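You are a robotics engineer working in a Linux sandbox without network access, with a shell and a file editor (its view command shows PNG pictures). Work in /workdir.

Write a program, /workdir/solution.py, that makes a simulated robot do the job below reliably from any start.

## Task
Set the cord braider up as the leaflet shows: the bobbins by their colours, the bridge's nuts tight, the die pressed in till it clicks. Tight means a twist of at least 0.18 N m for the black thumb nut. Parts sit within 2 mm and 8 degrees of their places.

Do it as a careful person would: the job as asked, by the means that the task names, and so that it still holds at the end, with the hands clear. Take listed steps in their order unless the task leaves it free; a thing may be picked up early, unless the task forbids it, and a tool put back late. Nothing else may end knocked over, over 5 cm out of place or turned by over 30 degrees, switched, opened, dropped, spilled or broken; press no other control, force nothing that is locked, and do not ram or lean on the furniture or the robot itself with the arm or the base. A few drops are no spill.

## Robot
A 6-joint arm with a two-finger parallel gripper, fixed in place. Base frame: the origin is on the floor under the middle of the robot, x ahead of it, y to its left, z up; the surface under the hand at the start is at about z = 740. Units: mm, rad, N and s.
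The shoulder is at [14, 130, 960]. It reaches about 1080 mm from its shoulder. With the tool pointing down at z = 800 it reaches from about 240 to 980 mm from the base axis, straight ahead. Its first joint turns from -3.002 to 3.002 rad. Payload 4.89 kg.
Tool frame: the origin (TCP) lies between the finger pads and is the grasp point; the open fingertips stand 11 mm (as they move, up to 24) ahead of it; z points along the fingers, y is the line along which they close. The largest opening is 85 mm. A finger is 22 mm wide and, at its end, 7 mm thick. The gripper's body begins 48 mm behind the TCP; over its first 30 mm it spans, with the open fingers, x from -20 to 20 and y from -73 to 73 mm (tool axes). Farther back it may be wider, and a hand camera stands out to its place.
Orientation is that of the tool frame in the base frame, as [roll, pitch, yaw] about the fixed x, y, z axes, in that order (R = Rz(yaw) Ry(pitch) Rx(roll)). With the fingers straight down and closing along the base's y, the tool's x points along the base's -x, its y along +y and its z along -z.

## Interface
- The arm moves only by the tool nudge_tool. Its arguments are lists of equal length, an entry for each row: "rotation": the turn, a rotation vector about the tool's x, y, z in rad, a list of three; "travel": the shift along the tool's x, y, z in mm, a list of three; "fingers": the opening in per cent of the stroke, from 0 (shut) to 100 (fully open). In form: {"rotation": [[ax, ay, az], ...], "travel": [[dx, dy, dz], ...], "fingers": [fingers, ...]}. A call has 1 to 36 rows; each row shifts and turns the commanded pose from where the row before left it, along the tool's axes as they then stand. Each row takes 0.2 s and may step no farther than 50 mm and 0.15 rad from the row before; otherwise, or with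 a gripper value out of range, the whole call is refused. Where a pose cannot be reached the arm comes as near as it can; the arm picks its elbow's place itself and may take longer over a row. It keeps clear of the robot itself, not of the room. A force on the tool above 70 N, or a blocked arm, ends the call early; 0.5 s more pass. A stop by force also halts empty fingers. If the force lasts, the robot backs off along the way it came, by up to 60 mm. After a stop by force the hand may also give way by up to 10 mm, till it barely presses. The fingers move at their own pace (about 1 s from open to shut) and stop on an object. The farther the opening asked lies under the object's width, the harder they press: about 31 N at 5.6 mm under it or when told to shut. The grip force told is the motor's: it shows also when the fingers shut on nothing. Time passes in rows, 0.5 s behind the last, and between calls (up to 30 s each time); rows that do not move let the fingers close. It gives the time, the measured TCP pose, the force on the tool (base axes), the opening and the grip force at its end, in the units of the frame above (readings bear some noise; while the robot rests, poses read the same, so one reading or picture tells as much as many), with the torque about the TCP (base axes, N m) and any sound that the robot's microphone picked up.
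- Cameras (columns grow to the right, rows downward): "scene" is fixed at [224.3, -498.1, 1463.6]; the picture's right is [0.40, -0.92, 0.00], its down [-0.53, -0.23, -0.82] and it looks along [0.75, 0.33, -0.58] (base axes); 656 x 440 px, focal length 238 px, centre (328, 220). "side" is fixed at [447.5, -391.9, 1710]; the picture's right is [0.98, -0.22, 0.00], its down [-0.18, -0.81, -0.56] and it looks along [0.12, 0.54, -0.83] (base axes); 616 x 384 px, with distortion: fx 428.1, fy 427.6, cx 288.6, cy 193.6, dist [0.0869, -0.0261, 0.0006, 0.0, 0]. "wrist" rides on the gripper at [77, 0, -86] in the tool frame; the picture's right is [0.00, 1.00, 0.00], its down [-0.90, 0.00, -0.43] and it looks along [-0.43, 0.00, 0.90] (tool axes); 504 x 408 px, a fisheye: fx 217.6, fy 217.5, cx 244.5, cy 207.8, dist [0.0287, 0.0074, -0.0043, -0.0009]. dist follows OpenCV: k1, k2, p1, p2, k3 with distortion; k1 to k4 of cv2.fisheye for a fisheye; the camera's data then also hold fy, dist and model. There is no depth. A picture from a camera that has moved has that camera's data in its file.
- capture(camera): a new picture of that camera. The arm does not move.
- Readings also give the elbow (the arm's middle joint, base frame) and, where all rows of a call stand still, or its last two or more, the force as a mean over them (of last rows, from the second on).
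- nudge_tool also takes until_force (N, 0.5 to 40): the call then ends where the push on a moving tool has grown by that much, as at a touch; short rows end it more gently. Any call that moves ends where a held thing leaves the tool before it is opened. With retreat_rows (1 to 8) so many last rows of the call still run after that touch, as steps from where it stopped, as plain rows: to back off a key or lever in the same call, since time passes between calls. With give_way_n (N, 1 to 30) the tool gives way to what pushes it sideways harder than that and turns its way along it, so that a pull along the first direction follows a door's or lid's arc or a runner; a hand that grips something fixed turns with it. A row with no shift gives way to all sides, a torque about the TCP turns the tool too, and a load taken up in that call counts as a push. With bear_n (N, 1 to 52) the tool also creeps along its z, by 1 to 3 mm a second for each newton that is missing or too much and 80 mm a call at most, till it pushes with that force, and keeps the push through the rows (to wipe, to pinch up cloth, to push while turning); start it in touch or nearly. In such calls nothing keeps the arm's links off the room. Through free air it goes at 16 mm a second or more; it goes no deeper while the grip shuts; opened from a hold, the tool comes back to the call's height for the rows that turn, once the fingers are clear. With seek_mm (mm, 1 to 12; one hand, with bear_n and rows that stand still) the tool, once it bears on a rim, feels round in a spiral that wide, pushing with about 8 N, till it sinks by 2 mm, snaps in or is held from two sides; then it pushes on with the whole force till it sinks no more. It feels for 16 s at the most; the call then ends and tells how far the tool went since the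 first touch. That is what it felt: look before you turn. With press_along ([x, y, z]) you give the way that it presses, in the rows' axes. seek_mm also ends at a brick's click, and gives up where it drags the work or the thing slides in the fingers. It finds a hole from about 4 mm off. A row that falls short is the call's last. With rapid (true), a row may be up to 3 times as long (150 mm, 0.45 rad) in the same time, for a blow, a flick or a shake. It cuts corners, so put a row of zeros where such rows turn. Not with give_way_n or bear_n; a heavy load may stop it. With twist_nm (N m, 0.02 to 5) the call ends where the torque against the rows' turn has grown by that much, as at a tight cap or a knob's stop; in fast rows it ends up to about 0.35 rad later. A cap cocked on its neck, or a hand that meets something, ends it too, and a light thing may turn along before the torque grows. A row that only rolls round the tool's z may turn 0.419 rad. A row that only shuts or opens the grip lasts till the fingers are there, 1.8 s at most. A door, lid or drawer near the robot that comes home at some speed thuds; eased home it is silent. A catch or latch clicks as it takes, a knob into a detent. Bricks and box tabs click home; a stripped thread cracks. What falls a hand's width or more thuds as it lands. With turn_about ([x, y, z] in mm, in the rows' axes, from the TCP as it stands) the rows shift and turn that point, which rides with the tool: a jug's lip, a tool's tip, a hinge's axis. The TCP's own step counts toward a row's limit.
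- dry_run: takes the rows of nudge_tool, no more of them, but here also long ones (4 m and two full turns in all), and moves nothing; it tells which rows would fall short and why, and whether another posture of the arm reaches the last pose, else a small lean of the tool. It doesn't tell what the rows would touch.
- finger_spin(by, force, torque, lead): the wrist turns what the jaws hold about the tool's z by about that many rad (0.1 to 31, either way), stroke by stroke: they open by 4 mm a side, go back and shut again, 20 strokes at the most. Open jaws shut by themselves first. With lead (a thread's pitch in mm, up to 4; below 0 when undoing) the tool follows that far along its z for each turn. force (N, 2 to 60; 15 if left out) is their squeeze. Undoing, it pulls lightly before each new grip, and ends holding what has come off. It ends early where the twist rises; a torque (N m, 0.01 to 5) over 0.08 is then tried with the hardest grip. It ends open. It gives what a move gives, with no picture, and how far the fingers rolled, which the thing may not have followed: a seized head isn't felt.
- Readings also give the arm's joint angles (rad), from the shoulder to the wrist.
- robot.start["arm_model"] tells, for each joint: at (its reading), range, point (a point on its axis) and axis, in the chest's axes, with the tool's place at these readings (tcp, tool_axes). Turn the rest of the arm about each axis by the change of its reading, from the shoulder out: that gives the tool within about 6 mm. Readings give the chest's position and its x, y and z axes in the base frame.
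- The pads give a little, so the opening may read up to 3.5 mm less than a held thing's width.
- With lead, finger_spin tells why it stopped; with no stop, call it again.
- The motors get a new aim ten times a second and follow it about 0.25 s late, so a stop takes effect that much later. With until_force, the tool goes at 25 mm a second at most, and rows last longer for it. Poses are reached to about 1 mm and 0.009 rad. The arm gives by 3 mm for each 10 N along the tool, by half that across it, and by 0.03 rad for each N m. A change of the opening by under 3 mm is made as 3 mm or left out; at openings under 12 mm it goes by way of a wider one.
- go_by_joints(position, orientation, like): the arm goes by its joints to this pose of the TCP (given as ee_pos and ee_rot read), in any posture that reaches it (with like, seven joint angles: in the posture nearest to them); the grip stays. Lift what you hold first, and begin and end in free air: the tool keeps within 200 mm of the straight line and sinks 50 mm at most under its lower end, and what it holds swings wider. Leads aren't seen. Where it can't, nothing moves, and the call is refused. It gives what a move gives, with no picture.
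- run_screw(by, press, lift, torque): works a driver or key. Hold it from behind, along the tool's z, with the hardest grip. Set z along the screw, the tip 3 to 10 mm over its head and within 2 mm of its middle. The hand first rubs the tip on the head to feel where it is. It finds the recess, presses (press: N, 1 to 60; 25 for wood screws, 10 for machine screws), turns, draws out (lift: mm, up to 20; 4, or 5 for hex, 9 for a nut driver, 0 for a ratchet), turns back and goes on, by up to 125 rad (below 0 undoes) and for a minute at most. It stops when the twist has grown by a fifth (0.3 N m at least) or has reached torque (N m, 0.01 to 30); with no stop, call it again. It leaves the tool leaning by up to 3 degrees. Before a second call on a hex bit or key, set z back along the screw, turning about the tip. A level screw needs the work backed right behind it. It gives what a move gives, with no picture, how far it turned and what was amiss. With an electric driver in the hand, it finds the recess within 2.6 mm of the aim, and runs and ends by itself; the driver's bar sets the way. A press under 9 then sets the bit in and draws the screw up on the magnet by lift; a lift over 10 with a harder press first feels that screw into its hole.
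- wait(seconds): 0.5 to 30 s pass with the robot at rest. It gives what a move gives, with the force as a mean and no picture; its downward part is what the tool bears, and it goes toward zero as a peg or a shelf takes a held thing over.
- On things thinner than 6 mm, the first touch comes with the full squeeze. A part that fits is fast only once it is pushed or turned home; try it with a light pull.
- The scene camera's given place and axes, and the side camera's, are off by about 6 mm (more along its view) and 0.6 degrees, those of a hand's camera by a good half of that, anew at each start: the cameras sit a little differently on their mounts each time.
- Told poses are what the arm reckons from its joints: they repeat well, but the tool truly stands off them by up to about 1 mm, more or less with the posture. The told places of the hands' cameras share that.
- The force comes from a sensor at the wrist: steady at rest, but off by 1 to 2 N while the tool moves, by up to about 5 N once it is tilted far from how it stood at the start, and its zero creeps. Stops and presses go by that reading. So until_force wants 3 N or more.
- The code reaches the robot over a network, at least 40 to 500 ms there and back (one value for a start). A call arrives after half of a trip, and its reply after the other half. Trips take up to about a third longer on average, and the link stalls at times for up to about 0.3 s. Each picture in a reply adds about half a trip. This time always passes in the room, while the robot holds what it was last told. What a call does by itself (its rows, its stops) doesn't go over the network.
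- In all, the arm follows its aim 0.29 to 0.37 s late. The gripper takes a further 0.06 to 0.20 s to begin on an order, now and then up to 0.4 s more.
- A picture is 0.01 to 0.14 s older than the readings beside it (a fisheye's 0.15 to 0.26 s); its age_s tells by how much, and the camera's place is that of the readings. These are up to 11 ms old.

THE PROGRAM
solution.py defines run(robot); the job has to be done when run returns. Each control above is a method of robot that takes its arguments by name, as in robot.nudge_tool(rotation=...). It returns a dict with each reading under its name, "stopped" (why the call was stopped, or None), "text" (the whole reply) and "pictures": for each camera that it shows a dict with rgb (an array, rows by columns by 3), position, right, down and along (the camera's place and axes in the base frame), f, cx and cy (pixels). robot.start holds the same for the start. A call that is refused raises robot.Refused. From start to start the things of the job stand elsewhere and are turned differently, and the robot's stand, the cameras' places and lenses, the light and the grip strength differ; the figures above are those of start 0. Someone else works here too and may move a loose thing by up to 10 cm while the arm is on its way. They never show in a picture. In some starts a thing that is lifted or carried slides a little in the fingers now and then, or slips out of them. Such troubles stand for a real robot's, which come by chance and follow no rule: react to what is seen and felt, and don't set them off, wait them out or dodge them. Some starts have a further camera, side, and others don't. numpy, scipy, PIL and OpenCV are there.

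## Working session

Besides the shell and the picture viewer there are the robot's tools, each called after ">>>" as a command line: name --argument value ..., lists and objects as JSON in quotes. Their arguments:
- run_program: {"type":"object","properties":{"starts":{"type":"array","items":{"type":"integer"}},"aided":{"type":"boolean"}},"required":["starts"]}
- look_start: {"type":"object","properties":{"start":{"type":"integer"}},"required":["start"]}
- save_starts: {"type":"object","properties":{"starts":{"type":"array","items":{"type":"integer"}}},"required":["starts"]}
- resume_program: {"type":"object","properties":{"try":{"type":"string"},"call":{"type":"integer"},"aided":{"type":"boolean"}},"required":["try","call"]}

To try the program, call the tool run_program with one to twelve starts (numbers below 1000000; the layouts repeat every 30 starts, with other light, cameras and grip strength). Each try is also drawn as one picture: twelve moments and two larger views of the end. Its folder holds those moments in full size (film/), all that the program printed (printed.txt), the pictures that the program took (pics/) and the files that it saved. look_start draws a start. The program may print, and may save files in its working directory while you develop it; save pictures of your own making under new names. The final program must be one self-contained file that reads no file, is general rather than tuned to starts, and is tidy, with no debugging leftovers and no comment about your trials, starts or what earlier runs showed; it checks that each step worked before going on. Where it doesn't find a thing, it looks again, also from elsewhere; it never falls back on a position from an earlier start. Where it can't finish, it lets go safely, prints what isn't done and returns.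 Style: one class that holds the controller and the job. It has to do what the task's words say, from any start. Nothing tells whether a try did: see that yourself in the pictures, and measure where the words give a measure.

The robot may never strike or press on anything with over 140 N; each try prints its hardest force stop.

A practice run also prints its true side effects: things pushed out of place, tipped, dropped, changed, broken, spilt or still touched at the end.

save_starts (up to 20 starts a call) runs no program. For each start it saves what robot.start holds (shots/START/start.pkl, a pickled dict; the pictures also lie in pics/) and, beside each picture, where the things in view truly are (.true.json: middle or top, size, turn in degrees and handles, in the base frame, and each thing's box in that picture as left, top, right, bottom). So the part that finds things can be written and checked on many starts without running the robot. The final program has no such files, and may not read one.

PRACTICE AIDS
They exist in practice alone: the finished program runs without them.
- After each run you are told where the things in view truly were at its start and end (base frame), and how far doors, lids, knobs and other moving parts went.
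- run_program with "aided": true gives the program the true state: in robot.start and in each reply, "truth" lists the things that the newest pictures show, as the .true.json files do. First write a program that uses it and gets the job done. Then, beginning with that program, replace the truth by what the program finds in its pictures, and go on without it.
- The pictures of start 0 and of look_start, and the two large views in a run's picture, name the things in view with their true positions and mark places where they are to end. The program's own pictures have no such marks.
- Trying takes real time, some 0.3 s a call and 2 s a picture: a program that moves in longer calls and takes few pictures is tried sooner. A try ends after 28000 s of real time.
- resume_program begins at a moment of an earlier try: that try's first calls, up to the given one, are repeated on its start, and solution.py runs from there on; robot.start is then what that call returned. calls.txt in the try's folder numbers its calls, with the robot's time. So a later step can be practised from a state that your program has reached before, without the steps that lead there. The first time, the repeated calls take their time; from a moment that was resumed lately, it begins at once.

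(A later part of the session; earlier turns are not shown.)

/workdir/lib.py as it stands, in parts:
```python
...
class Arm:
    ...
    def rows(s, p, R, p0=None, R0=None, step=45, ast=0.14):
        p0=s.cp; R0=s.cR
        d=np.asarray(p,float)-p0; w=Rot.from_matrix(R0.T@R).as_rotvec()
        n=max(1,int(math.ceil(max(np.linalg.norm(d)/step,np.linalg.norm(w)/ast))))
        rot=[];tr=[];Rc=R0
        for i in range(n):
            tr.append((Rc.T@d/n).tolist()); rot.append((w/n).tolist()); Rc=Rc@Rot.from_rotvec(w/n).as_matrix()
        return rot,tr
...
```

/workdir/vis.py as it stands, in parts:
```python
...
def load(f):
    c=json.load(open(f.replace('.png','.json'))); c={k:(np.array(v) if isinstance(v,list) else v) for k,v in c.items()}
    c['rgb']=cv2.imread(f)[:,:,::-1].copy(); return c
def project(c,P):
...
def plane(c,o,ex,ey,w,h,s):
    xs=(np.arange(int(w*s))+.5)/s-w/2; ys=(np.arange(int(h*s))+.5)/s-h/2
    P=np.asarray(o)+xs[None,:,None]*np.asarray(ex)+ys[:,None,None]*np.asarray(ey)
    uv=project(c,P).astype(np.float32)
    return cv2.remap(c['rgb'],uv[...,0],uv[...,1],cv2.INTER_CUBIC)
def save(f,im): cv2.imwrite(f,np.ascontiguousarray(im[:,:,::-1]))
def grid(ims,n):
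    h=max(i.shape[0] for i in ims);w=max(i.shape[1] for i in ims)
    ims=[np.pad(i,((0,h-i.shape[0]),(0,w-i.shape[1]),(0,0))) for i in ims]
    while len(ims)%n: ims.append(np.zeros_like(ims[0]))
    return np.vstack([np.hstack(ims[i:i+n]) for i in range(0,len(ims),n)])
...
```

>>> run_program --starts '[0,3,4,5,6,7,8,9,10,11,12,13]' --aided true

```text
start 0: the program ran to its end; ended at 32 s after 24 calls; force stops 0; side effects: none; picture: runs/015_start0/film.png
truly, at the start (base frame, mm): scarlet bobbin middle [548.0, 250.0, 768.0], turned -18.0 degrees; ivory bobbin middle [502.0, 425.0, 768.0], turned -148.0 degrees; navy bobbin middle [903.0, 439.0, 768.0], turned 10.0 degrees; lemon bobbin middle [718.0, 279.0, 768.0], turned -92.0 degrees; ivory bobbin middle [805.0, 276.0, 771.0], turned -166.0 degrees; scarlet bobbin middle [748.0, 397.0, 776.0], turned -90.0 degrees; lemon bobbin middle [681.0, 467.0, 768.0], turned 76.0 degrees; navy bobbin middle [531.0, 329.0, 768.0], turned 101.0 degrees; die bridge middle [721.0, -58.0, 762.0], turned -3.0 degrees; black thumb nut middle [462.0, -137.0, 747.0], turned 93.0 degrees; black thumb nut middle [713.0, -188.0, 747.0], turned 122.0 degrees; braiding die middle [737.0, -117.0, 759.0], turned -86.0 degrees
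truly, at the end (base frame, mm): scarlet bobbin middle [548.0, 250.0, 768.0], turned -18.0 degrees; ivory bobbin middle [502.0, 425.0, 768.0], turned -148.0 degrees; navy bobbin middle [903.0, 439.0, 768.0], turned 10.0 degrees; lemon bobbin middle [718.0, 279.0, 768.0], turned -92.0 degrees; ivory bobbin middle [805.0, 276.0, 771.0], turned -166.0 degrees; scarlet bobbin middle [748.0, 397.0, 776.0], turned -90.0 degrees; lemon bobbin middle [681.0, 467.0, 768.0], turned 76.0 degrees; navy bobbin middle [531.0, 329.0, 768.0], turned 101.0 degrees; die bridge middle [721.0, -58.0, 762.0], turned -3.0 degrees; black thumb nut middle [462.0, -137.0, 747.0], turned 93.0 degrees; black thumb nut middle [713.0, -188.0, 747.0], turned 122.0 degrees; braiding die middle [737.0, -117.0, 759.0], turned -86.0 degrees; braider leaflet middle [978.0, 104.0, 873.0], turned -89.0 degrees; bridge board middle [719.0, -85.0, 749.0], turned -93.0 degrees; pinion spindle middle [713.0, -255.0, 775.0], turned -90.0 degrees; drive gear middle [808.0, -310.0, 786.0], turned -90.0 degrees
[1.4, 0.3, 1.6, 1.4, 1.2, 1.0, 1.4, 1.1]

start 3: the program ran to its end; ended at 32 s after 24 calls; force stops 0; side effects: none; picture: runs/015_start3/film.png
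truly, at the start (base frame, mm): scarlet bobbin middle [316.0, 715.0, 768.0], turned -66.0 degrees; ivory bobbin middle [133.0, 664.0, 768.0], turned 67.0 degrees; navy bobbin middle [365.0, 894.0, 776.0], turned 110.0 degrees; lemon bobbin middle [329.0, 800.0, 776.0], turned -45.0 degrees; ivory bobbin middle [406.0, 813.0, 771.0], turned -90.0 degrees; scarlet bobbin middle [183.0, 823.0, 768.0], turned -81.0 degrees; lemon bobbin middle [238.0, 799.0, 776.0], turned -45.0 degrees; navy bobbin middle [245.0, 642.0, 755.0], turned -163.0 degrees; die bridge middle [591.0, 495.0, 762.0], turned 45.0 degrees; black thumb nut middle [388.0, 355.0, 747.0], turned -139.0 degrees; black thumb nut middle [595.0, 334.0, 747.0], turned 66.0 degrees; braiding die middle [668.0, 448.0, 750.0], turned -6.0 degrees
truly, at the end (base frame, mm): scarlet bobbin middle [316.0, 715.0, 768.0], turned -66.0 degrees; ivory bobbin middle [133.0, 664.0, 768.0], turned 67.0 degrees; navy bobbin middle [365.0, 894.0, 776.0], turned 110.0 degrees; lemon bobbin middle [329.0, 800.0, 776.0], turned -45.0 degrees; ivory bobbin middle [406.0, 813.0, 771.0], turned -90.0 degrees; scarlet bobbin middle [183.0, 823.0, 768.0], turned -81.0 degrees; lemon bobbin middle [238.0, 799.0, 776.0], turned -45.0 degrees; navy bobbin middle [245.0, 642.0, 755.0], turned -163.0 degrees; die bridge middle [591.0, 495.0, 762.0], turned 45.0 degrees; black thumb nut middle [388.0, 355.0, 747.0], turned -139.0 degrees; black thumb nut middle [595.0, 334.0, 747.0], turned 66.0 degrees; braiding die middle [668.0, 448.0, 750.0], turned -6.0 degrees; braider leaflet middle [639.0, 816.0, 873.0], turned -45.0 degrees; bridge board middle [610.0, 476.0, 749.0], turned -45.0 degrees; pinion spindle middle [720.0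, 359.0, 775.0], turned -45.0 degrees; drive gear middle [826.0, 387.0, 786.0], turned -45.0 degrees
[0.5, 0.6, 0.7, 1.0, 1.4, 0.9, 0.5, 1.2]

start 4: the program ran to its end; ended at 32 s after 24 calls; force stops 0; side effects: none; picture: runs/015_start4/film.png
truly, at the start (base frame, mm): scarlet bobbin middle [216.0, 691.0, 776.0], turned -127.0 degrees; ivory bobbin middle [90.0, 586.0, 768.0], turned -61.0 degrees; navy bobbin middle [229.0, 808.0, 776.0], turned 136.0 degrees; lemon bobbin middle [237.0, 627.0, 768.0], turned -119.0 degrees; ivory bobbin middle [300.0, 787.0, 776.0], turned 97.0 degrees; scarlet bobbin middle [181.0, 780.0, 776.0], turned -41.0 degrees; lemon bobbin middle [169.0, 713.0, 776.0], turned 45.0 degrees; navy bobbin middle [179.0, 521.0, 768.0], turned 171.0 degrees; die bridge middle [510.0, 435.0, 762.0], turned 46.0 degrees; black thumb nut middle [480.0, 324.0, 755.0], turned -44.0 degrees; black thumb nut middle [569.0, 328.0, 747.0], turned 58.0 degrees; braiding die middle [699.0, 430.0, 749.0], turned -109.0 degrees; pinion spindle middle [649.0, 288.0, 775.0], turned -45.0 degrees; brass bush middle [571.0, 211.0, 754.0], turned -45.0 degrees; pinion spindle middle [688.0, 250.0, 775.0], turned -45.0 degrees; brass bush middle [610.0, 172.0, 754.0], turned -45.0 degrees
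truly, at the end (base frame, mm): scarlet bobbin middle [216.0, 691.0, 776.0], turned -127.0 degrees; ivory bobbin middle [90.0, 586.0, 768.0], turned -61.0 degrees; navy bobbin middle [229.0, 808.0, 776.0], turned 136.0 degrees; lemon bobbin middle [237.0, 627.0, 768.0], turned -119.0 degrees; ivory bobbin middle [300.0, 787.0, 776.0], turned 97.0 degrees; scarlet bobbin middle [181.0, 780.0, 776.0], turned -41.0 degrees; lemon bobbin middle [169.0, 713.0, 776.0], turned 45.0 degrees; navy bobbin middle [179.0, 521.0, 768.0], turned 171.0 degrees; die bridge middle [510.0, 435.0, 762.0], turned 46.0 degrees; black thumb nut middle [480.0, 324.0, 755.0], turned -44.0 degrees; black thumb nut middle [569.0, 328.0, 747.0], turned 58.0 degrees; braiding die middle [699.0, 430.0, 749.0], turned -109.0 degrees; braider leaflet middle [605.0, 724.0, 873.0], turned -46.0 degrees; bridge board middle [529.0, 416.0, 749.0], turned -44.0 degrees; pinion spindle middle [649.0, 288.0, 775.0], turned -45.0 degrees; drive gear middle [755.0, 317.0, 786.0], turned -45.0 degrees
[0.6, 0.9, 0.9, 1.0, 1.1, 0.7, 1.2, 1.1]

start 5: the program ran to its end; ended at 36 s after 24 calls; force stops 0; side effects: none; picture: runs/015_start5/film.png
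truly, at the start (base frame, mm): scarlet bobbin middle [76.0, 703.0, 776.0], turned -176.0 degrees; ivory bobbin middle [-10.0, 682.0, 768.0], turned 132.0 degrees; navy bobbin middle [188.0, 891.0, 776.0], turned -45.0 degrees; lemon bobbin middle [134.0, 810.0, 776.0], turned 152.0 degrees; ivory bobbin middle [232.0, 867.0, 776.0], turned -70.0 degrees; scarlet bobbin middle [44.0, 824.0, 755.0], turned -135.0 degrees; lemon bobbin middle [-11.0, 781.0, 768.0], turned 148.0 degrees; navy bobbin middle [78.0, 455.0, 768.0], turned 30.0 degrees; die bridge middle [397.0, 412.0, 762.0], turned 55.0 degrees; black thumb nut middle [368.0, 263.0, 755.0], turned 148.0 degrees; black thumb nut middle [427.0, 309.0, 752.0], turned 127.0 degrees; braiding die middle [495.0, 475.0, 757.0], turned -36.0 degrees; bridge board middle [419.0, 397.0, 749.0], turned -35.0 degrees
truly, at the end (base frame, mm): scarlet bobbin middle [76.0, 703.0, 776.0], turned -176.0 degrees; ivory bobbin middle [-10.0, 682.0, 768.0], turned 132.0 degrees; navy bobbin middle [188.0, 891.0, 776.0], turned -45.0 degrees; lemon bobbin middle [134.0, 810.0, 776.0], turned 152.0 degrees; ivory bobbin middle [232.0, 867.0, 776.0], turned -70.0 degrees; scarlet bobbin middle [44.0, 824.0, 755.0], turned -135.0 degrees; lemon bobbin middle [-11.0, 781.0, 768.0], turned 148.0 degrees; navy bobbin middle [78.0, 455.0, 768.0], turned 30.0 degrees; die bridge middle [397.0, 412.0, 762.0], turned 55.0 degrees; black thumb nut middle [368.0, 263.0, 755.0], turned 148.0 degrees; black thumb nut middle [427.0, 309.0, 752.0], turned 127.0 degrees; braiding die middle [495.0, 475.0, 757.0], turned -36.0 degrees; braider leaflet middle [462.0, 843.0, 873.0], turned -47.0 degrees; bridge board middle [419.0, 397.0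, 749.0], turned -35.0 degrees; pinion spindle middle [578.0, 359.0, 775.0], turned -45.0 degrees; drive gear middle [684.0, 387.0, 786.0], turned -45.0 degrees
[1.2, 0.4, 0.9, 1.2, 0.6, 1.0, 0.5, 1.1]

start 6: the program ran to its end; ended at 31 s after 24 calls; force stops 0; side effects: none; picture: runs/015_start6/film.png
truly, at the start (base frame, mm): scarlet bobbin middle [584.0, 344.0, 768.0], turned -139.0 degrees; ivory bobbin middle [632.0, 555.0, 768.0], turned -3.0 degrees; navy bobbin middle [810.0, 551.0, 768.0], turned -150.0 degrees; lemon bobbin middle [790.0, 440.0, 776.0], turned -96.0 degrees; ivory bobbin middle [836.0, 385.0, 768.0], turned -84.0 degrees; scarlet bobbin middle [713.0, 550.0, 768.0], turned 168.0 degrees; lemon bobbin middle [702.0, 490.0, 776.0], turned 100.0 degrees; navy bobbin middle [631.0, 385.0, 771.0], turned -142.0 degrees; die bridge middle [619.0, 37.0, 762.0], turned 5.0 degrees; black thumb nut middle [562.0, -17.0, 755.0], turned -37.0 degrees; black thumb nut middle [632.0, -46.0, 751.0], turned 40.0 degrees; braiding die middle [703.0, -60.0, 751.0], turned 7.0 degrees
truly, at the end (base frame, mm): scarlet bobbin middle [584.0, 344.0, 768.0], turned -139.0 degrees; ivory bobbin middle [632.0, 555.0, 768.0], turned -3.0 degrees; navy bobbin middle [810.0, 551.0, 768.0], turned -150.0 degrees; lemon bobbin middle [790.0, 440.0, 776.0], turned -96.0 degrees; ivory bobbin middle [836.0, 385.0, 768.0], turned -84.0 degrees; scarlet bobbin middle [713.0, 550.0, 768.0], turned 168.0 degrees; lemon bobbin middle [702.0, 490.0, 776.0], turned 100.0 degrees; navy bobbin middle [631.0, 385.0, 771.0], turned -142.0 degrees; die bridge middle [619.0, 37.0, 762.0], turned 5.0 degrees; black thumb nut middle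 [562.0, -17.0, 755.0], turned -37.0 degrees; black thumb nut middle [632.0, -46.0, 751.0], turned 40.0 degrees; braiding die middle [703.0, -60.0, 751.0], turned 7.0 degrees; braider leaflet middle [973.0, 291.0, 873.0], turned -89.0 degrees; bridge board middle [621.0, 10.0, 749.0], turned -85.0 degrees; pinion spindle middle [713.0, -155.0, 775.0], turned -90.0 degrees; drive gear middle [808.0, -210.0, 786.0], turned -90.0 degrees
[0.6, 0.7, 1.0, 0.8, 0.5, 0.9, 0.6, 0.4]

start 7: the program ran to its end; ended at 33 s after 24 calls; force stops 0; side effects: none; picture: runs/015_start7/film.png
truly, at the start (base frame, mm): scarlet bobbin middle [287.0, 675.0, 776.0], turned 76.0 degrees; ivory bobbin middle [116.0, 609.0, 768.0], turned 97.0 degrees; navy bobbin middle [324.0, 832.0, 768.0], turned -166.0 degrees; lemon bobbin middle [378.0, 639.0, 770.0], turned -158.0 degrees; ivory bobbin middle [441.0, 699.0, 770.0], turned 36.0 degrees; scarlet bobbin middle [266.0, 776.0, 768.0], turned 115.0 degrees; lemon bobbin middle [203.0, 719.0, 768.0], turned -70.0 degrees; navy bobbin middle [164.0, 518.0, 768.0], turned 67.0 degrees; die bridge middle [626.0, 389.0, 762.0], turned 45.0 degrees; black thumb nut middle [586.0, 265.0, 755.0], turned 30.0 degrees; black thumb nut middle [662.0, 349.0, 755.0], turned -17.0 degrees; braiding die middle [726.0, 357.0, 749.0], turned 130.0 degrees
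truly, at the end (base frame, mm): scarlet bobbin middle [287.0, 675.0, 776.0], turned 76.0 degrees; ivory bobbin middle [116.0, 609.0, 768.0], turned 97.0 degrees; navy bobbin middle [324.0, 832.0, 768.0], turned -166.0 degrees; lemon bobbin middle [378.0, 639.0, 770.0], turned -158.0 degrees; ivory bobbin middle [441.0, 699.0, 770.0], turned 36.0 degrees; scarlet bobbin middle [266.0, 776.0, 768.0], turned 115.0 degrees; lemon bobbin middle [203.0, 719.0, 768.0], turned -70.0 degrees; navy bobbin middle [164.0, 518.0, 768.0], turned 67.0 degrees; die bridge middle [626.0, 389.0, 762.0], turned 45.0 degrees; black thumb nut middle [586.0, 265.0, 755.0], turned 30.0 degrees; black thumb nut middle [662.0, 349.0, 755.0], turned -17.0 degrees; braiding die middle [726.0, 357.0, 749.0], turned 130.0 degrees; braider leaflet middle [656.0, 735.0, 873.0], turned -46.0 degrees; bridge board middle [646.0, 370.0, 749.0], turned -45.0 degrees; pinion spindle middle [755.0, 253.0, 775.0], turned -45.0 degrees; drive gear middle [861.0, 281.0, 786.0], turned -45.0 degrees
[0.6, 0.3, 0.4, 1.3, 1.1, 0.3, 1.0, 1.0]

start 8: the program ran to its end; ended at 33 s after 24 calls; force stops 0; side effects: none; picture: runs/015_start8/film.png
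truly, at the start (base frame, mm): scarlet bobbin middle [733.0, 383.0, 776.0], turned -90.0 degrees; ivory bobbin middle [566.0, 433.0, 768.0], turned -27.0 degrees; navy bobbin middle [1006.0, 479.0, 768.0], turned 96.0 degrees; lemon bobbin middle [806.0, 326.0, 768.0], turned -94.0 degrees; ivory bobbin middle [883.0, 327.0, 768.0], turned -144.0 degrees; scarlet bobbin middle [813.0, 433.0, 776.0], turned 120.0 degrees; lemon bobbin middle [833.0, 506.0, 768.0], turned -12.0 degrees; navy bobbin middle [616.0, 247.0, 768.0], turned -64.0 degrees; die bridge middle [747.0, -26.0, 762.0], turned 5.0 degrees; black thumb nut middle [606.0, -118.0, 750.0], turned 38.0 degrees; black thumb nut middle [736.0, -98.0, 755.0], turned 170.0 degrees; braiding die middle [841.0, -110.0, 749.0], turned -177.0 degrees
truly, at the end (base frame, mm): scarlet bobbin middle [733.0, 383.0, 776.0], turned -90.0 degrees; ivory bobbin middle [566.0, 433.0, 768.0], turned -27.0 degrees; navy bobbin middle [1006.0, 479.0, 768.0], turned 96.0 degrees; lemon bobbin middle [806.0, 326.0, 768.0], turned -94.0 degrees; ivory bobbin middle [883.0, 327.0, 768.0], turned -144.0 degrees; scarlet bobbin middle [813.0, 433.0, 776.0], turned 120.0 degrees; lemon bobbin middle [833.0, 506.0, 768.0], turned -12.0 degrees; navy bobbin middle [616.0, 247.0, 768.0], turned -64.0 degrees; die bridge middle [747.0, -26.0, 762.0], turned 5.0 degrees; black thumb nut middle [606.0, -118.0, 750.0], turned 38.0 degrees; black thumb nut middle [736.0, -98.0, 755.0], turned 170.0 degrees; braiding die middle [841.0, -110.0, 749.0], turned -177.0 degrees; braider leaflet middle [1036.0, 104.0, 873.0], turned -91.0 degrees; bridge board middle [749.0, -53.0, 749.0], turned -85.0 degrees; pinion spindle middle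 [763.0, -205.0, 775.0], turned -90.0 degrees; drive gear middle [858.0, -260.0, 786.0], turned -90.0 degrees
[0.6, 0.6, 0.3, 1.4, 1.1, 1.3, 0.9, 1.1]

start 9: the program ran to its end; ended at 31 s after 24 calls; force stops 0; side effects: none; picture: runs/015_start9/film.png
truly, at the start (base frame, mm): scarlet bobbin middle [760.0, 416.0, 776.0], turned -89.0 degrees; ivory bobbin middle [690.0, 441.0, 776.0], turned -112.0 degrees; navy bobbin middle [972.0, 475.0, 768.0], turned 69.0 degrees; lemon bobbin middle [878.0, 329.0, 770.0], turned -54.0 degrees; ivory bobbin middle [955.0, 425.0, 755.0], turned -87.0 degrees; scarlet bobbin middle [844.0, 499.0, 776.0], turned 9.0 degrees; lemon bobbin middle [758.0, 480.0, 776.0], turned -89.0 degrees; navy bobbin middle [655.0, 169.0, 768.0], turned -123.0 degrees; die bridge middle [818.0, -18.0, 762.0], turned 0.0 degrees; black thumb nut middle [743.0, -71.0, 755.0], turned -69.0 degrees; black thumb nut middle [814.0, -121.0, 747.0], turned 54.0 degrees; braiding die middle [944.0, -123.0, 749.0], turned 91.0 degrees
truly, at the end (base frame, mm): scarlet bobbin middle [760.0, 416.0, 776.0], turned -89.0 degrees; ivory bobbin middle [690.0, 441.0, 776.0], turned -112.0 degrees; navy bobbin middle [972.0, 475.0, 768.0], turned 69.0 degrees; lemon bobbin middle [878.0, 329.0, 770.0], turned -54.0 degrees; ivory bobbin middle [955.0, 425.0, 755.0], turned -87.0 degrees; scarlet bobbin middle [844.0, 499.0, 776.0], turned 9.0 degrees; lemon bobbin middle [758.0, 480.0, 776.0], turned -89.0 degrees; navy bobbin middle [655.0, 169.0, 768.0], turned -123.0 degrees; die bridge middle [818.0, -18.0, 762.0], turned 0.0 degrees; black thumb nut middle [743.0, -71.0, 755.0], turned -69.0 degrees; black thumb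 nut middle [814.0, -121.0, 747.0], turned 54.0 degrees; braiding die middle [944.0, -123.0, 749.0], turned 91.0 degrees; braider leaflet middle [1089.0, 149.0, 873.0], turned -89.0 degrees; bridge board middle [818.0, -45.0, 749.0], turned -90.0 degrees; pinion spindle middle [813.0, -205.0, 775.0], turned -90.0 degrees; drive gear middle [908.0, -260.0, 786.0], turned -90.0 degrees
[0.7, 0.9, 0.5, 1.1, 0.3, 0.8, 0.8, 0.3]

start 10: the program ran to its end; ended at 33 s after 24 calls; force stops 0; side effects: none; picture: runs/015_start10/film.png
truly, at the start (base frame, mm): scarlet bobbin middle [662.0, 346.0, 776.0], turned 21.0 degrees; ivory bobbin middle [483.0, 357.0, 768.0], turned 40.0 degrees; navy bobbin middle [814.0, 462.0, 772.0], turned 44.0 degrees; lemon bobbin middle [755.0, 276.0, 768.0], turned -99.0 degrees; ivory bobbin middle [835.0, 281.0, 768.0], turned 132.0 degrees; scarlet bobbin middle [763.0, 419.0, 776.0], turned -88.0 degrees; lemon bobbin middle [711.0, 402.0, 776.0], turned -69.0 degrees; navy bobbin middle [556.0, 366.0, 768.0], turned 136.0 degrees; die bridge middle [663.0, -75.0, 762.0], turned 3.0 degrees; black thumb nut middle [520.0, -147.0, 751.0], turned -77.0 degrees; black thumb nut middle [616.0, -145.0, 755.0], turned 31.0 degrees; braiding die middle [845.0, -181.0, 749.0], turned 143.0 degrees; bridge board middle [664.0, -102.0, 749.0], turned -87.0 degrees; brass bush middle [603.0, -255.0, 754.0], turned -90.0 degrees; pinion spindle middle [713.0, -255.0, 775.0], turned -90.0 degrees; brass bush middle [603.0, -310.0, 754.0], turned -90.0 degrees
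truly, at the end (base frame, mm): scarlet bobbin middle [662.0, 346.0, 776.0], turned 21.0 degrees; ivory bobbin middle [483.0, 357.0, 768.0], turned 40.0 degrees; navy bobbin middle [814.0, 462.0, 772.0], turned 44.0 degrees; lemon bobbin middle [755.0, 276.0, 768.0], turned -99.0 degrees; ivory bobbin middle [835.0, 281.0, 768.0], turned 132.0 degrees; scarlet bobbin middle [763.0, 419.0, 776.0], turned -88.0 degrees; lemon bobbin middle [711.0, 402.0, 776.0], turned -69.0 degrees; navy bobbin middle [556.0, 366.0, 768.0], turned 136.0 degrees; die bridge middle [663.0, -75.0, 762.0], turned 3.0 degrees; black thumb nut middle [520.0, -147.0, 751.0], turned -77.0 degrees; black thumb nut middle [616.0, -145.0, 755.0], turned 31.0 degrees; braiding die middle [845.0, -181.0, 749.0], turned 143.0 degrees; braider leaflet middle [988.0, 126.0, 873.0], turned -91.0 degrees; bridge board middle [664.0, -102.0, 749.0], turned -87.0 degrees; pinion spindle middle [713.0, -255.0, 775.0], turned -90.0 degrees; drive gear middle [808.0, -310.0, 786.0], turned -90.0 degrees
[0.4, 0.9, 0.7, 1.1, 0.7, 1.3, 0.8, 0.9]

start 11: the program ran to its end; ended at 32 s after 24 calls; force stops 0; side effects: none; picture: runs/015_start11/film.png
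truly, at the start (base frame, mm): scarlet bobbin middle [274.0, 712.0, 776.0], turned 122.0 degrees; ivory bobbin middle [144.0, 563.0, 768.0], turned 84.0 degrees; navy bobbin middle [380.0, 933.0, 768.0], turned -51.0 degrees; lemon bobbin middle [345.0, 809.0, 776.0], turned -163.0 degrees; ivory bobbin middle [435.0, 771.0, 770.0], turned -155.0 degrees; scarlet bobbin middle [279.0, 860.0, 768.0], turned 47.0 degrees; lemon bobbin middle [226.0, 819.0, 768.0], turned -29.0 degrees; navy bobbin middle [189.0, 614.0, 768.0], turned -144.0 degrees; die bridge middle [636.0, 457.0, 762.0], turned 46.0 degrees; black thumb nut middle [418.0, 319.0, 747.0], turned 54.0 degrees; black thumb nut middle [641.0, 357.0, 755.0], turned 65.0 degrees; braiding die middle [716.0, 458.0, 760.0], turned -44.0 degrees
truly, at the end (base frame, mm): scarlet bobbin middle [274.0, 712.0, 776.0], turned 122.0 degrees; ivory bobbin middle [144.0, 563.0, 768.0], turned 84.0 degrees; navy bobbin middle [380.0, 933.0, 768.0], turned -51.0 degrees; lemon bobbin middle [345.0, 809.0, 776.0], turned -163.0 degrees; ivory bobbin middle [435.0, 771.0, 770.0], turned -155.0 degrees; scarlet bobbin middle [279.0, 860.0, 768.0], turned 47.0 degrees; lemon bobbin middle [226.0, 819.0, 768.0], turned -29.0 degrees; navy bobbin middle [189.0, 614.0, 768.0], turned -144.0 degrees; die bridge middle [636.0, 457.0, 762.0], turned 46.0 degrees; black thumb nut middle [418.0, 319.0, 747.0], turned 54.0 degrees; black thumb nut middle [641.0, 357.0, 755.0], turned 65.0 degrees; braiding die middle [716.0, 458.0, 760.0], turned -44.0 degrees; braider leaflet middle [652.0, 815.0, 873.0], turned -46.0 degrees; bridge board middle [656.0, 438.0, 749.0], turned -44.0 degrees; pinion spindle middle [755.0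, 324.0, 775.0], turned -45.0 degrees; drive gear middle [861.0, 352.0, 786.0], turned -45.0 degrees
[0.9, 0.2, 1.2, 1.1, 1.1, 1.2, 0.9, 1.7]

start 12: the program ran to its end; ended at 34 s after 24 calls; force stops 0; side effects: none; picture: runs/015_start12/film.png
truly, at the start (base frame, mm): scarlet bobbin middle [237.0, 691.0, 776.0], turned -140.0 degrees; ivory bobbin middle [85.0, 593.0, 768.0], turned 180.0 degrees; navy bobbin middle [262.0, 843.0, 776.0], turned 96.0 degrees; lemon bobbin middle [319.0, 718.0, 771.0], turned -136.0 degrees; ivory bobbin middle [404.0, 798.0, 755.0], turned 71.0 degrees; scarlet bobbin middle [191.0, 836.0, 755.0], turned 48.0 degrees; lemon bobbin middle [108.0, 770.0, 768.0], turned 88.0 degrees; navy bobbin middle [186.0, 436.0, 768.0], turned 28.0 degrees; die bridge middle [556.0, 460.0, 762.0], turned 45.0 degrees; black thumb nut middle [448.0, 315.0, 747.0], turned -76.0 degrees; black thumb nut middle [549.0, 355.0, 755.0], turned -105.0 degrees; braiding die middle [671.0, 451.0, 750.0], turned 74.0 degrees
truly, at the end (base frame, mm): scarlet bobbin middle [237.0, 691.0, 776.0], turned -140.0 degrees; ivory bobbin middle [85.0, 593.0, 768.0], turned 180.0 degrees; navy bobbin middle [262.0, 843.0, 776.0], turned 96.0 degrees; lemon bobbin middle [319.0, 718.0, 771.0], turned -136.0 degrees; ivory bobbin middle [404.0, 798.0, 755.0], turned 71.0 degrees; scarlet bobbin middle [191.0, 836.0, 755.0], turned 48.0 degrees; lemon bobbin middle [108.0, 770.0, 768.0], turned 88.0 degrees; navy bobbin middle [186.0, 436.0, 768.0], turned 28.0 degrees; die bridge middle [556.0, 460.0, 762.0], turned 45.0 degrees; black thumb nut middle [448.0, 315.0, 747.0], turned -76.0 degrees; black thumb nut middle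 [549.0, 355.0, 755.0], turned -105.0 degrees; braiding die middle [671.0, 451.0, 750.0], turned 74.0 degrees; braider leaflet middle [594.0, 796.0, 873.0], turned -42.0 degrees; bridge board middle [575.0, 441.0, 749.0], turned -45.0 degrees; pinion spindle middle [684.0, 324.0, 775.0], turned -45.0 degrees; bobbin board middle [248.0, 764.0, 751.0], turned -45.0 degrees
[1.7, 1.1, 1.5, 0.9, 1.4, 0.2, 0.4, 0.8]

start 13: the program ran to its end; ended at 36 s after 24 calls; force stops 0; side effects: none; picture: runs/015_start13/film.png
truly, at the start (base frame, mm): scarlet bobbin middle [683.0, 433.0, 776.0], turned -90.0 degrees; ivory bobbin middle [634.0, 506.0, 776.0], turned 55.0 degrees; navy bobbin middle [896.0, 491.0, 768.0], turned -58.0 degrees; lemon bobbin middle [736.0, 382.0, 771.0], turned 108.0 degrees; ivory bobbin middle [841.0, 374.0, 768.0], turned 103.0 degrees; scarlet bobbin middle [695.0, 549.0, 768.0], turned 48.0 degrees; lemon bobbin middle [704.0, 495.0, 776.0], turned 0.0 degrees; navy bobbin middle [563.0, 324.0, 768.0], turned 100.0 degrees; die bridge middle [653.0, -8.0, 762.0], turned 7.0 degrees; black thumb nut middle [486.0, 70.0, 747.0], turned -50.0 degrees; black thumb nut middle [621.0, -96.0, 751.0], turned -70.0 degrees; braiding die middle [812.0, -42.0, 749.0], turned 87.0 degrees
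truly, at the end (base frame, mm): scarlet bobbin middle [683.0, 433.0, 776.0], turned -90.0 degrees; ivory bobbin middle [634.0, 506.0, 776.0], turned 55.0 degrees; navy bobbin middle [896.0, 491.0, 768.0], turned -58.0 degrees; lemon bobbin middle [736.0, 382.0, 771.0], turned 108.0 degrees; ivory bobbin middle [841.0, 374.0, 768.0], turned 103.0 degrees; scarlet bobbin middle [695.0, 549.0, 768.0], turned 48.0 degrees; lemon bobbin middle [704.0, 495.0, 776.0], turned 0.0 degrees; navy bobbin middle [563.0, 324.0, 768.0], turned 100.0 degrees; die bridge middle [653.0, -8.0, 762.0], turned 7.0 degrees; black thumb nut middle [486.0, 70.0, 747.0], turned -50.0 degrees; black thumb nut middle [621.0, -96.0, 751.0], turned -70.0 degrees; braiding die middle [812.0, -42.0, 749.0], turned 87.0 degrees; braider leaflet middle [985.0, 227.0, 873.0], turned -92.0 degrees; bridge board middle [656.0, -34.0, 749.0], turned -83.0 degrees; pinion spindle middle [713.0, -155.0, 775.0], turned -90.0 degrees; drive gear middle [808.0, -210.0, 786.0], turned -90.0 degrees
[0.6, 1.1, 0.7, 1.0, 1.1, 0.6, 2.4, 1.9]
```

```bash
cd /workdir; cat > cal.py <<'EOF'
import numpy as np, cv2, math, pickle, glob, time
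from scipy.optimize import least_squares
from scipy.spatial.transform import Rotation as Rot
from vis import *
np.set_printoptions(suppress=True,precision=2,linewidth=200)
def Rz(a): return Rot.from_rotvec([0,0,a]).as_matrix()
def corr(c,d):
    c=dict(c); M=np.stack([c['right'],c['down'],c['along']],1)
    c['position']=c['position']+M@d[:3]; M=M@Rot.from_rotvec(d[3:]/200).as_matrix()
    c['right'],c['down'],c['along']=M.T; return c
def track(e=0):
    t=np.radians(np.arange(0,360,2.)); tt=t[abs(np.cos(4*t))>.8]+e; t=t+e
    r=np.r_[105+0*t,74+20*np.cos(4*tt),74-20*np.cos(4*tt)]; a=np.r_[t,tt,tt]
    return np.c_[r*np.cos(a),r*np.sin(a),0*a],np.arange(len(a))>=len(t)
T0,LINE=track(); T1=track(1e-3)[0]
def W(p,T): return p[:3]+T@Rz(p[3]).T
def lock(c,p,reach=45,turn=10):
    S=1.5; n=int((115+reach)/S); g=np.arange(-n,n+1)*S
    P=W(p,np.stack(np.broadcast_arrays(g[None],g[:,None],0.),-1))
    uv=project(c,P).astype(np.float32)
    im=cv2.remap(np.log(c['rgb'].astype(np.float32).mean(2)+10),uv[...,0],uv[...,1],cv2.INTER_LINEAR,borderMode=cv2.BORDER_REPLICATE)
    im=np.clip(cv2.GaussianBlur(im,(0,0),3)-im,-.15,.3)
    m=int(112/S); g=np.arange(-m,m+1)*S; r=np.hypot(g[None],g[:,None]); th=np.arctan2(g[:,None],g[None]); best=(-9,)
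    for a in np.radians(np.arange(-turn,turn+.1,2)):
        t=(abs(abs(r-74)-20*abs(np.cos(4*(th-a))))<2)*.6+(r>105)*.3
        t=cv2.GaussianBlur(t.astype(np.float32),(0,0),.8); t-=cv2.GaussianBlur(t,(0,0),3)
        s=cv2.matchTemplate(im,t,cv2.TM_CCOEFF_NORMED); i,j=np.unravel_index(s.argmax(),s.shape)
        if s[i,j]>best[0]: best=(s[i,j],np.r_[W(p,np.array([j-n+m,i-n+m,0])*S),p[3]+a])
    return best
def measure(c,p,rng):
    uv=project(c,W(p,T0)); t=project(c,W(p,T1))-uv; t/=np.linalg.norm(t,axis=1)[:,None]; n=np.stack([-t[:,1],t[:,0]],1)
    n*=np.sign(((uv-project(c,p[:3]))*n).sum(1))[:,None]
    s=np.arange(-rng-2,rng+2.01,.25); q=(uv[:,None]+s[None,:,None]*n[:,None]).astype(np.float32)
    pr=cv2.remap(c['rgb'][...,0].astype(np.float32),q[...,0],q[...,1],cv2.INTER_CUBIC)
    sc=np.where(~LINE[:,None],pr[:,5:-11]-pr[:,11:-5],pr[:,2:-14]+pr[:,14:-2]-2*pr[:,8:-8]-abs(pr[:,2:-14]-pr[:,14:-2]))
    k=np.clip(sc.argmax(1),1,sc.shape[1]-2); i=np.arange(len(k)); a,b,cc=sc[i,k-1],sc[i,k],sc[i,k+1]
    off=s[8:-8][k]+.25*np.clip((a-cc)/(2*(a-2*b+cc)-1e-9),-1,1)
    return uv+off[:,None]*n,n,(b>12)&(b>=a)&(b>=cc)&(uv[:,0]>8)&(uv[:,0]<496)&(uv[:,1]>8)&(uv[:,1]<400)
def calib(d,zs=30,verbose=False):
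    p=np.r_[d['coarse'][:2],779.5,d['coarse'][2]]; cs=d['views']
    s,p=lock(cs[0],p); ms=[];use=[];sc=[]
    for c in cs:
        s,q=lock(c,p,18,2); sc.append(s)
        if s>.25: ms.append(measure(c,q,2.5)); use.append(c)
    x=np.r_[p,np.zeros(6)]
    def res(x,split=False):
        P=W(x,T0); r=[(((project(corr(c,x[4:]),P)-m[0])*m[1]).sum(1))[m[2]] for c,m in zip(use,ms)]
        return r if split else np.concatenate(r+[x[4:]*.05,[(x[2]-779.5)/zs]])
    for rng in (2.5,1.5,1.25):
        x=least_squares(res,x,loss='soft_l1',f_scale=.25,x_scale=[1,1,1,.01]+[1]*6).x
        rr=res(x,True)
        ms=[measure(corr(c,x[4:]),x,rng) for c in use]
    if verbose: print(x[:3],round(np.degrees(x[3]),2),x[4:],np.array(sc),np.array([1.48*np.median(abs(r)) for r in rr]).max().round(2))
    return x
def surveys():
    out={}
    for f in sorted(glob.glob('runs/*/survey.pkl')):
        out[int(f.split('start')[1].split('/')[0])]=f
    return dict(sorted(out.items()))
if __name__=='__main__':
    X={}
    for s,f in surveys().items():
        d=pickle.load(open(f,'rb')); t=time.time(); print(s,end=' '); X[s]=calib(d,verbose=True)
    print(time.time()-t)
    pickle.dump(X,open('calib.pkl','wb'))
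EOF
python3 cal.py
```

```text
0 [717.96 124.68 780.12] 0.02 [ 0.58 -3.02 -6.77 -2.04 -0.43 -0.85] [0.42 0.24 0.22 0.45 0.33 0.36 0.51 0.4 ] 0.19
1 [419.56 595.37 780.15] 45.03 [ 0.97 -1.06  0.71 -0.13 -0.51  0.44] [0.55 0.44 0.36 0.53 0.5  0.4  0.54 0.38] 0.18
2 [ 666.26 -489.69  779.72] -45.06 [ 2.79 -0.13 10.05 -0.26 -0.04 -1.07] [0.26 0.22 0.23 0.27 0.28 0.18 0.28 0.2 ] 0.21
3 [454.43 631.73 779.94] 45.04 [ 2.3   2.95 -3.93 -0.9   0.68 -1.48] [0.44 0.28 0.26 0.45 0.39 0.31 0.35 0.35] 0.3
4 [382.04 562.31 779.58] 45.06 [-0.99  0.25 -2.84 -0.43  0.38  0.36] [0.54 0.42 0.34 0.5  0.45 0.38 0.51 0.36] 0.24
5 [312.79 632.58 779.91] 44.99 [ 5.28  0.7  -4.63 -1.17 -0.47 -0.3 ] [0.46 0.26 0.27 0.48 0.41 0.37 0.43 0.38] 0.22
6 [716.86 226.31 780.44] -0.01 [ 0.01  1.67  2.56 -0.59 -0.65 -0.39] [0.59 0.45 0.34 0.49 0.48 0.37 0.57 0.35] 0.22
7 [488.66 524.96 780.29] 45.09 [ 4.2   0.11 -0.82 -0.64 -0.54 -1.65] [0.61 0.36 0.34 0.56 0.52 0.41 0.58 0.41] 0.31
8 [766.81 174.17 781.77] -0.0 [-1.23 -0.62  3.23 -1.04  1.84 -0.57] [0.48 0.28 0.25 0.35 0.42 0.39 0.48 0.3 ] 0.25
9 [816.93 174.65 779.56] -0.0 [ 0.39 -2.06 -0.58  0.58 -0.4   0.31] [0.56 0.47 0.36 0.58 0.46 0.45 0.54 0.4 ] 0.23
10 [719.37 125.78 780.35] 0.02 [ 0.78 -0.59 -4.31 -0.44  0.8  -1.58] [0.5  0.37 0.32 0.54 0.46 0.38 0.52 0.4 ] 0.24
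11 [489.36 597.69 780.57] 45.11 [ 2.1   3.47 -3.51 -0.49 -1.26  0.24] [0.52 0.3  0.27 0.46 0.45 0.41 0.46 0.37] 0.29
12 [419.5  594.94 780.31] 44.99 [-1.26  1.3  -0.09  0.14 -0.39  0.26] [0.59 0.44 0.35 0.4  0.53 0.44 0.58 0.38] 0.31
13 [717.61 224.82 780.48] -0.02 [-3.29  1.88  1.11 -1.45  1.16 -0.16] [0.58 0.44 0.34 0.49 0.5  0.36 0.53 0.4 ] 0.23
19 [818.99  74.99 780.11] 0.02 [ 2.98  1.17 -1.69  0.44 -0.01  0.25] [0.54 0.32 0.28 0.48 0.45 0.39 0.57 0.42] 0.32
28 [817.67 175.5  780.02] 0.02 [ 0.21  3.38 -3.05 -1.17  0.45 -0.61] [0.47 0.34 0.34 0.5  0.41 0.33 0.38 0.36] 0.23
0.18175172805786133
```

```bash
cd /workdir
python3 -c "
from cal import *
X=pickle.load(open('calib.pkl','rb')); ims=[]; rows={}
for s,f in surveys().items():
    d=pickle.load(open(f,'rb')); x=X[s]; Q=Rz(x[3]); c=corr(d['views'][2],x[4:])
    im=plane(c,np.r_[x[:2],740]+Q@[40,300,0],-Q[:,1],-Q[:,0],400,800,.55)
    for v in (300,400,500): im[::5,max(0,int((500-v)*.55))]=(0,255,255)
    for u in (-200,0,200,400): im[int((440-u)*.55),::5]=(0,255,255)
    cv2.putText(im,str(s),(3,20),0,.6,(255,255,0),2); ims.append(im)
    for t in d['truth']: rows.setdefault(t['name'].split()[-1] if 'board' not in t['name'] else t['name'],[]).append(np.r_[Q.T@(np.array(t['centre'])-np.r_[x[:2],0]),(t['yaw']-np.degrees(x[3])+180)%360-180,t['size']])
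for k,v in rows.items(): v=np.array(v); print(k,len(v),v.min(0)[:4],v.max(0)[:4],v[0,4:])
save('v/a.png',grid(ims,8))
"
```

```text
bobbin 128 [-291.59   -5.67  755.   -179.99] [239.17 344.02 776.   179.01] [30. 30. 56.]
bridge 16 [ -97.84 -232.84  762.     -3.02] [   4.21 -180.5   762.     10.01] [264.  24.   8.]
nut 32 [-256.04 -320.85  747.   -164.94] [  10.24 -146.14  755.    175.96] [26. 26. 14.]
die 16 [ -13.83 -317.81  749.   -177.  ] [ 139.64 -240.27  760.    174.06] [22. 22. 18.]
bridge board 16 [ -95.84 -258.84  749.    -93.02] [   4.48 -207.37  749.    -79.99] [100. 280.  18.]
bobbin board 16 [-25.95 229.94 751.   -92.02] [ 11.72 273.34 751.   -86.06] [116. 255.  22.]
leaflet 16 [ 254.3  -124.58  873.    -92.02] [272.07  64.72 873.   -86.99] [420. 193. 265.]
spindle 32 [  -6.51 -437.18  775.    -90.11] [  -3.77 -378.62  775.    -89.94] [28. 28. 55.]
bush 16 [-116.72 -381.91  754.    -90.11] [-113.79 -379.18  754.    -89.94] [17. 17. 16.]
gear 15 [  88.24 -437.27  786.    -90.11] [  91.22 -434.16  786.    -89.94] [52. 52. 80.]
```

View /workdir/v/a.png

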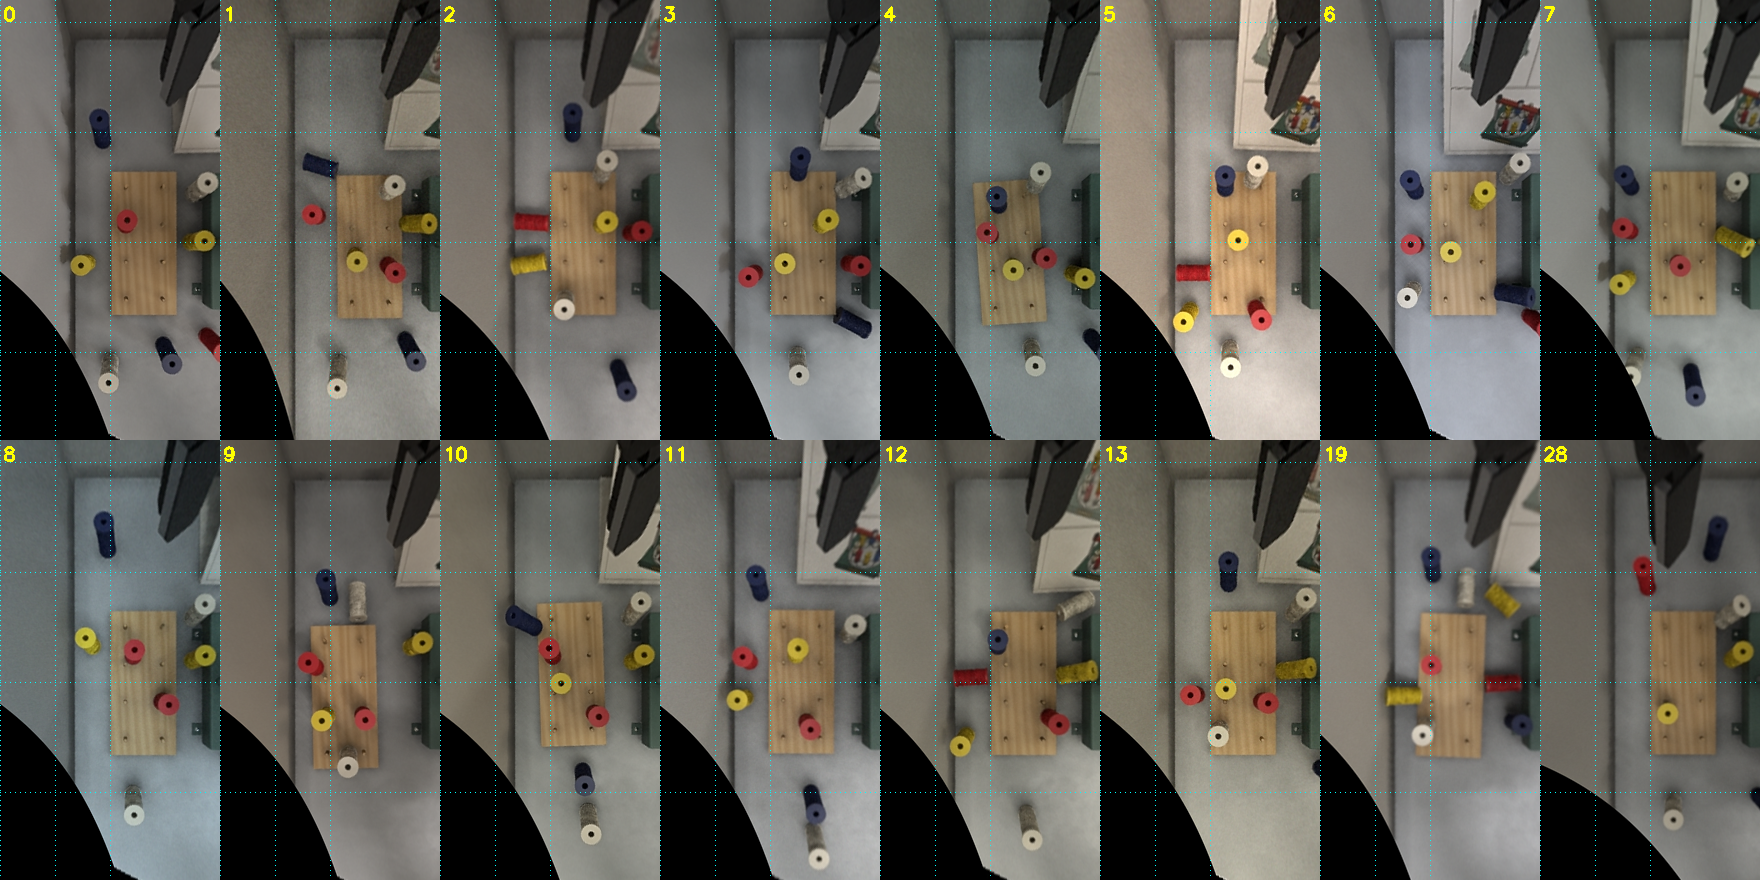

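```bash
cd /workdir
python3 -c "
from cal import *
X=pickle.load(open('calib.pkl','rb')); ims=[]; im2=[]
for s in (0,1,5,8):
    d=pickle.load(open(surveys()[s],'rb')); x=X[s]; T={t['name']:t for t in d['truth']}; L=T['braider leaflet']; Q=Rz(np.radians(L['yaw']+90))
    for k,lean in ((6,62),(7,62)):
        c=corr(d['views'][k],x[4:]); a=np.radians(lean); upv=Q@[np.cos(a),0,np.sin(a)]
        im=plane(c,np.r_[L['centre'][:2],740]+Q@[-96.5,0,0]+upv*130,-Q[:,1],-upv,460,320,1.)
        for v in range(30,460,50): im[::4,v]=(0,255,255)
        for v in range(290,0,-50): im[v,::4]=(0,255,255)
        ims.append(im)
    if s<2:
      for n,k,z in (('bobbin board',2,748),('bridge board',5,758)):
        L=T[n]; Q=Rz(np.radians(L['yaw']+90)); im=plane(corr(d['views'][k],x[4:]),np.r_[L['centre'][:2],z],Q[:,0],-Q[:,1],306.7,160,1.5)
        for v in range(-150,151,50): im[::4,int(230+v*1.5)]=(0,255,255)
        for v in range(-50,51,50): im[int(120+v*1.5),::4]=(0,255,255)
        im2.append(im)
save('v/a.png',np.vstack([grid(ims,4),grid(im2,4)]))
"
```

```text
(no output)
```

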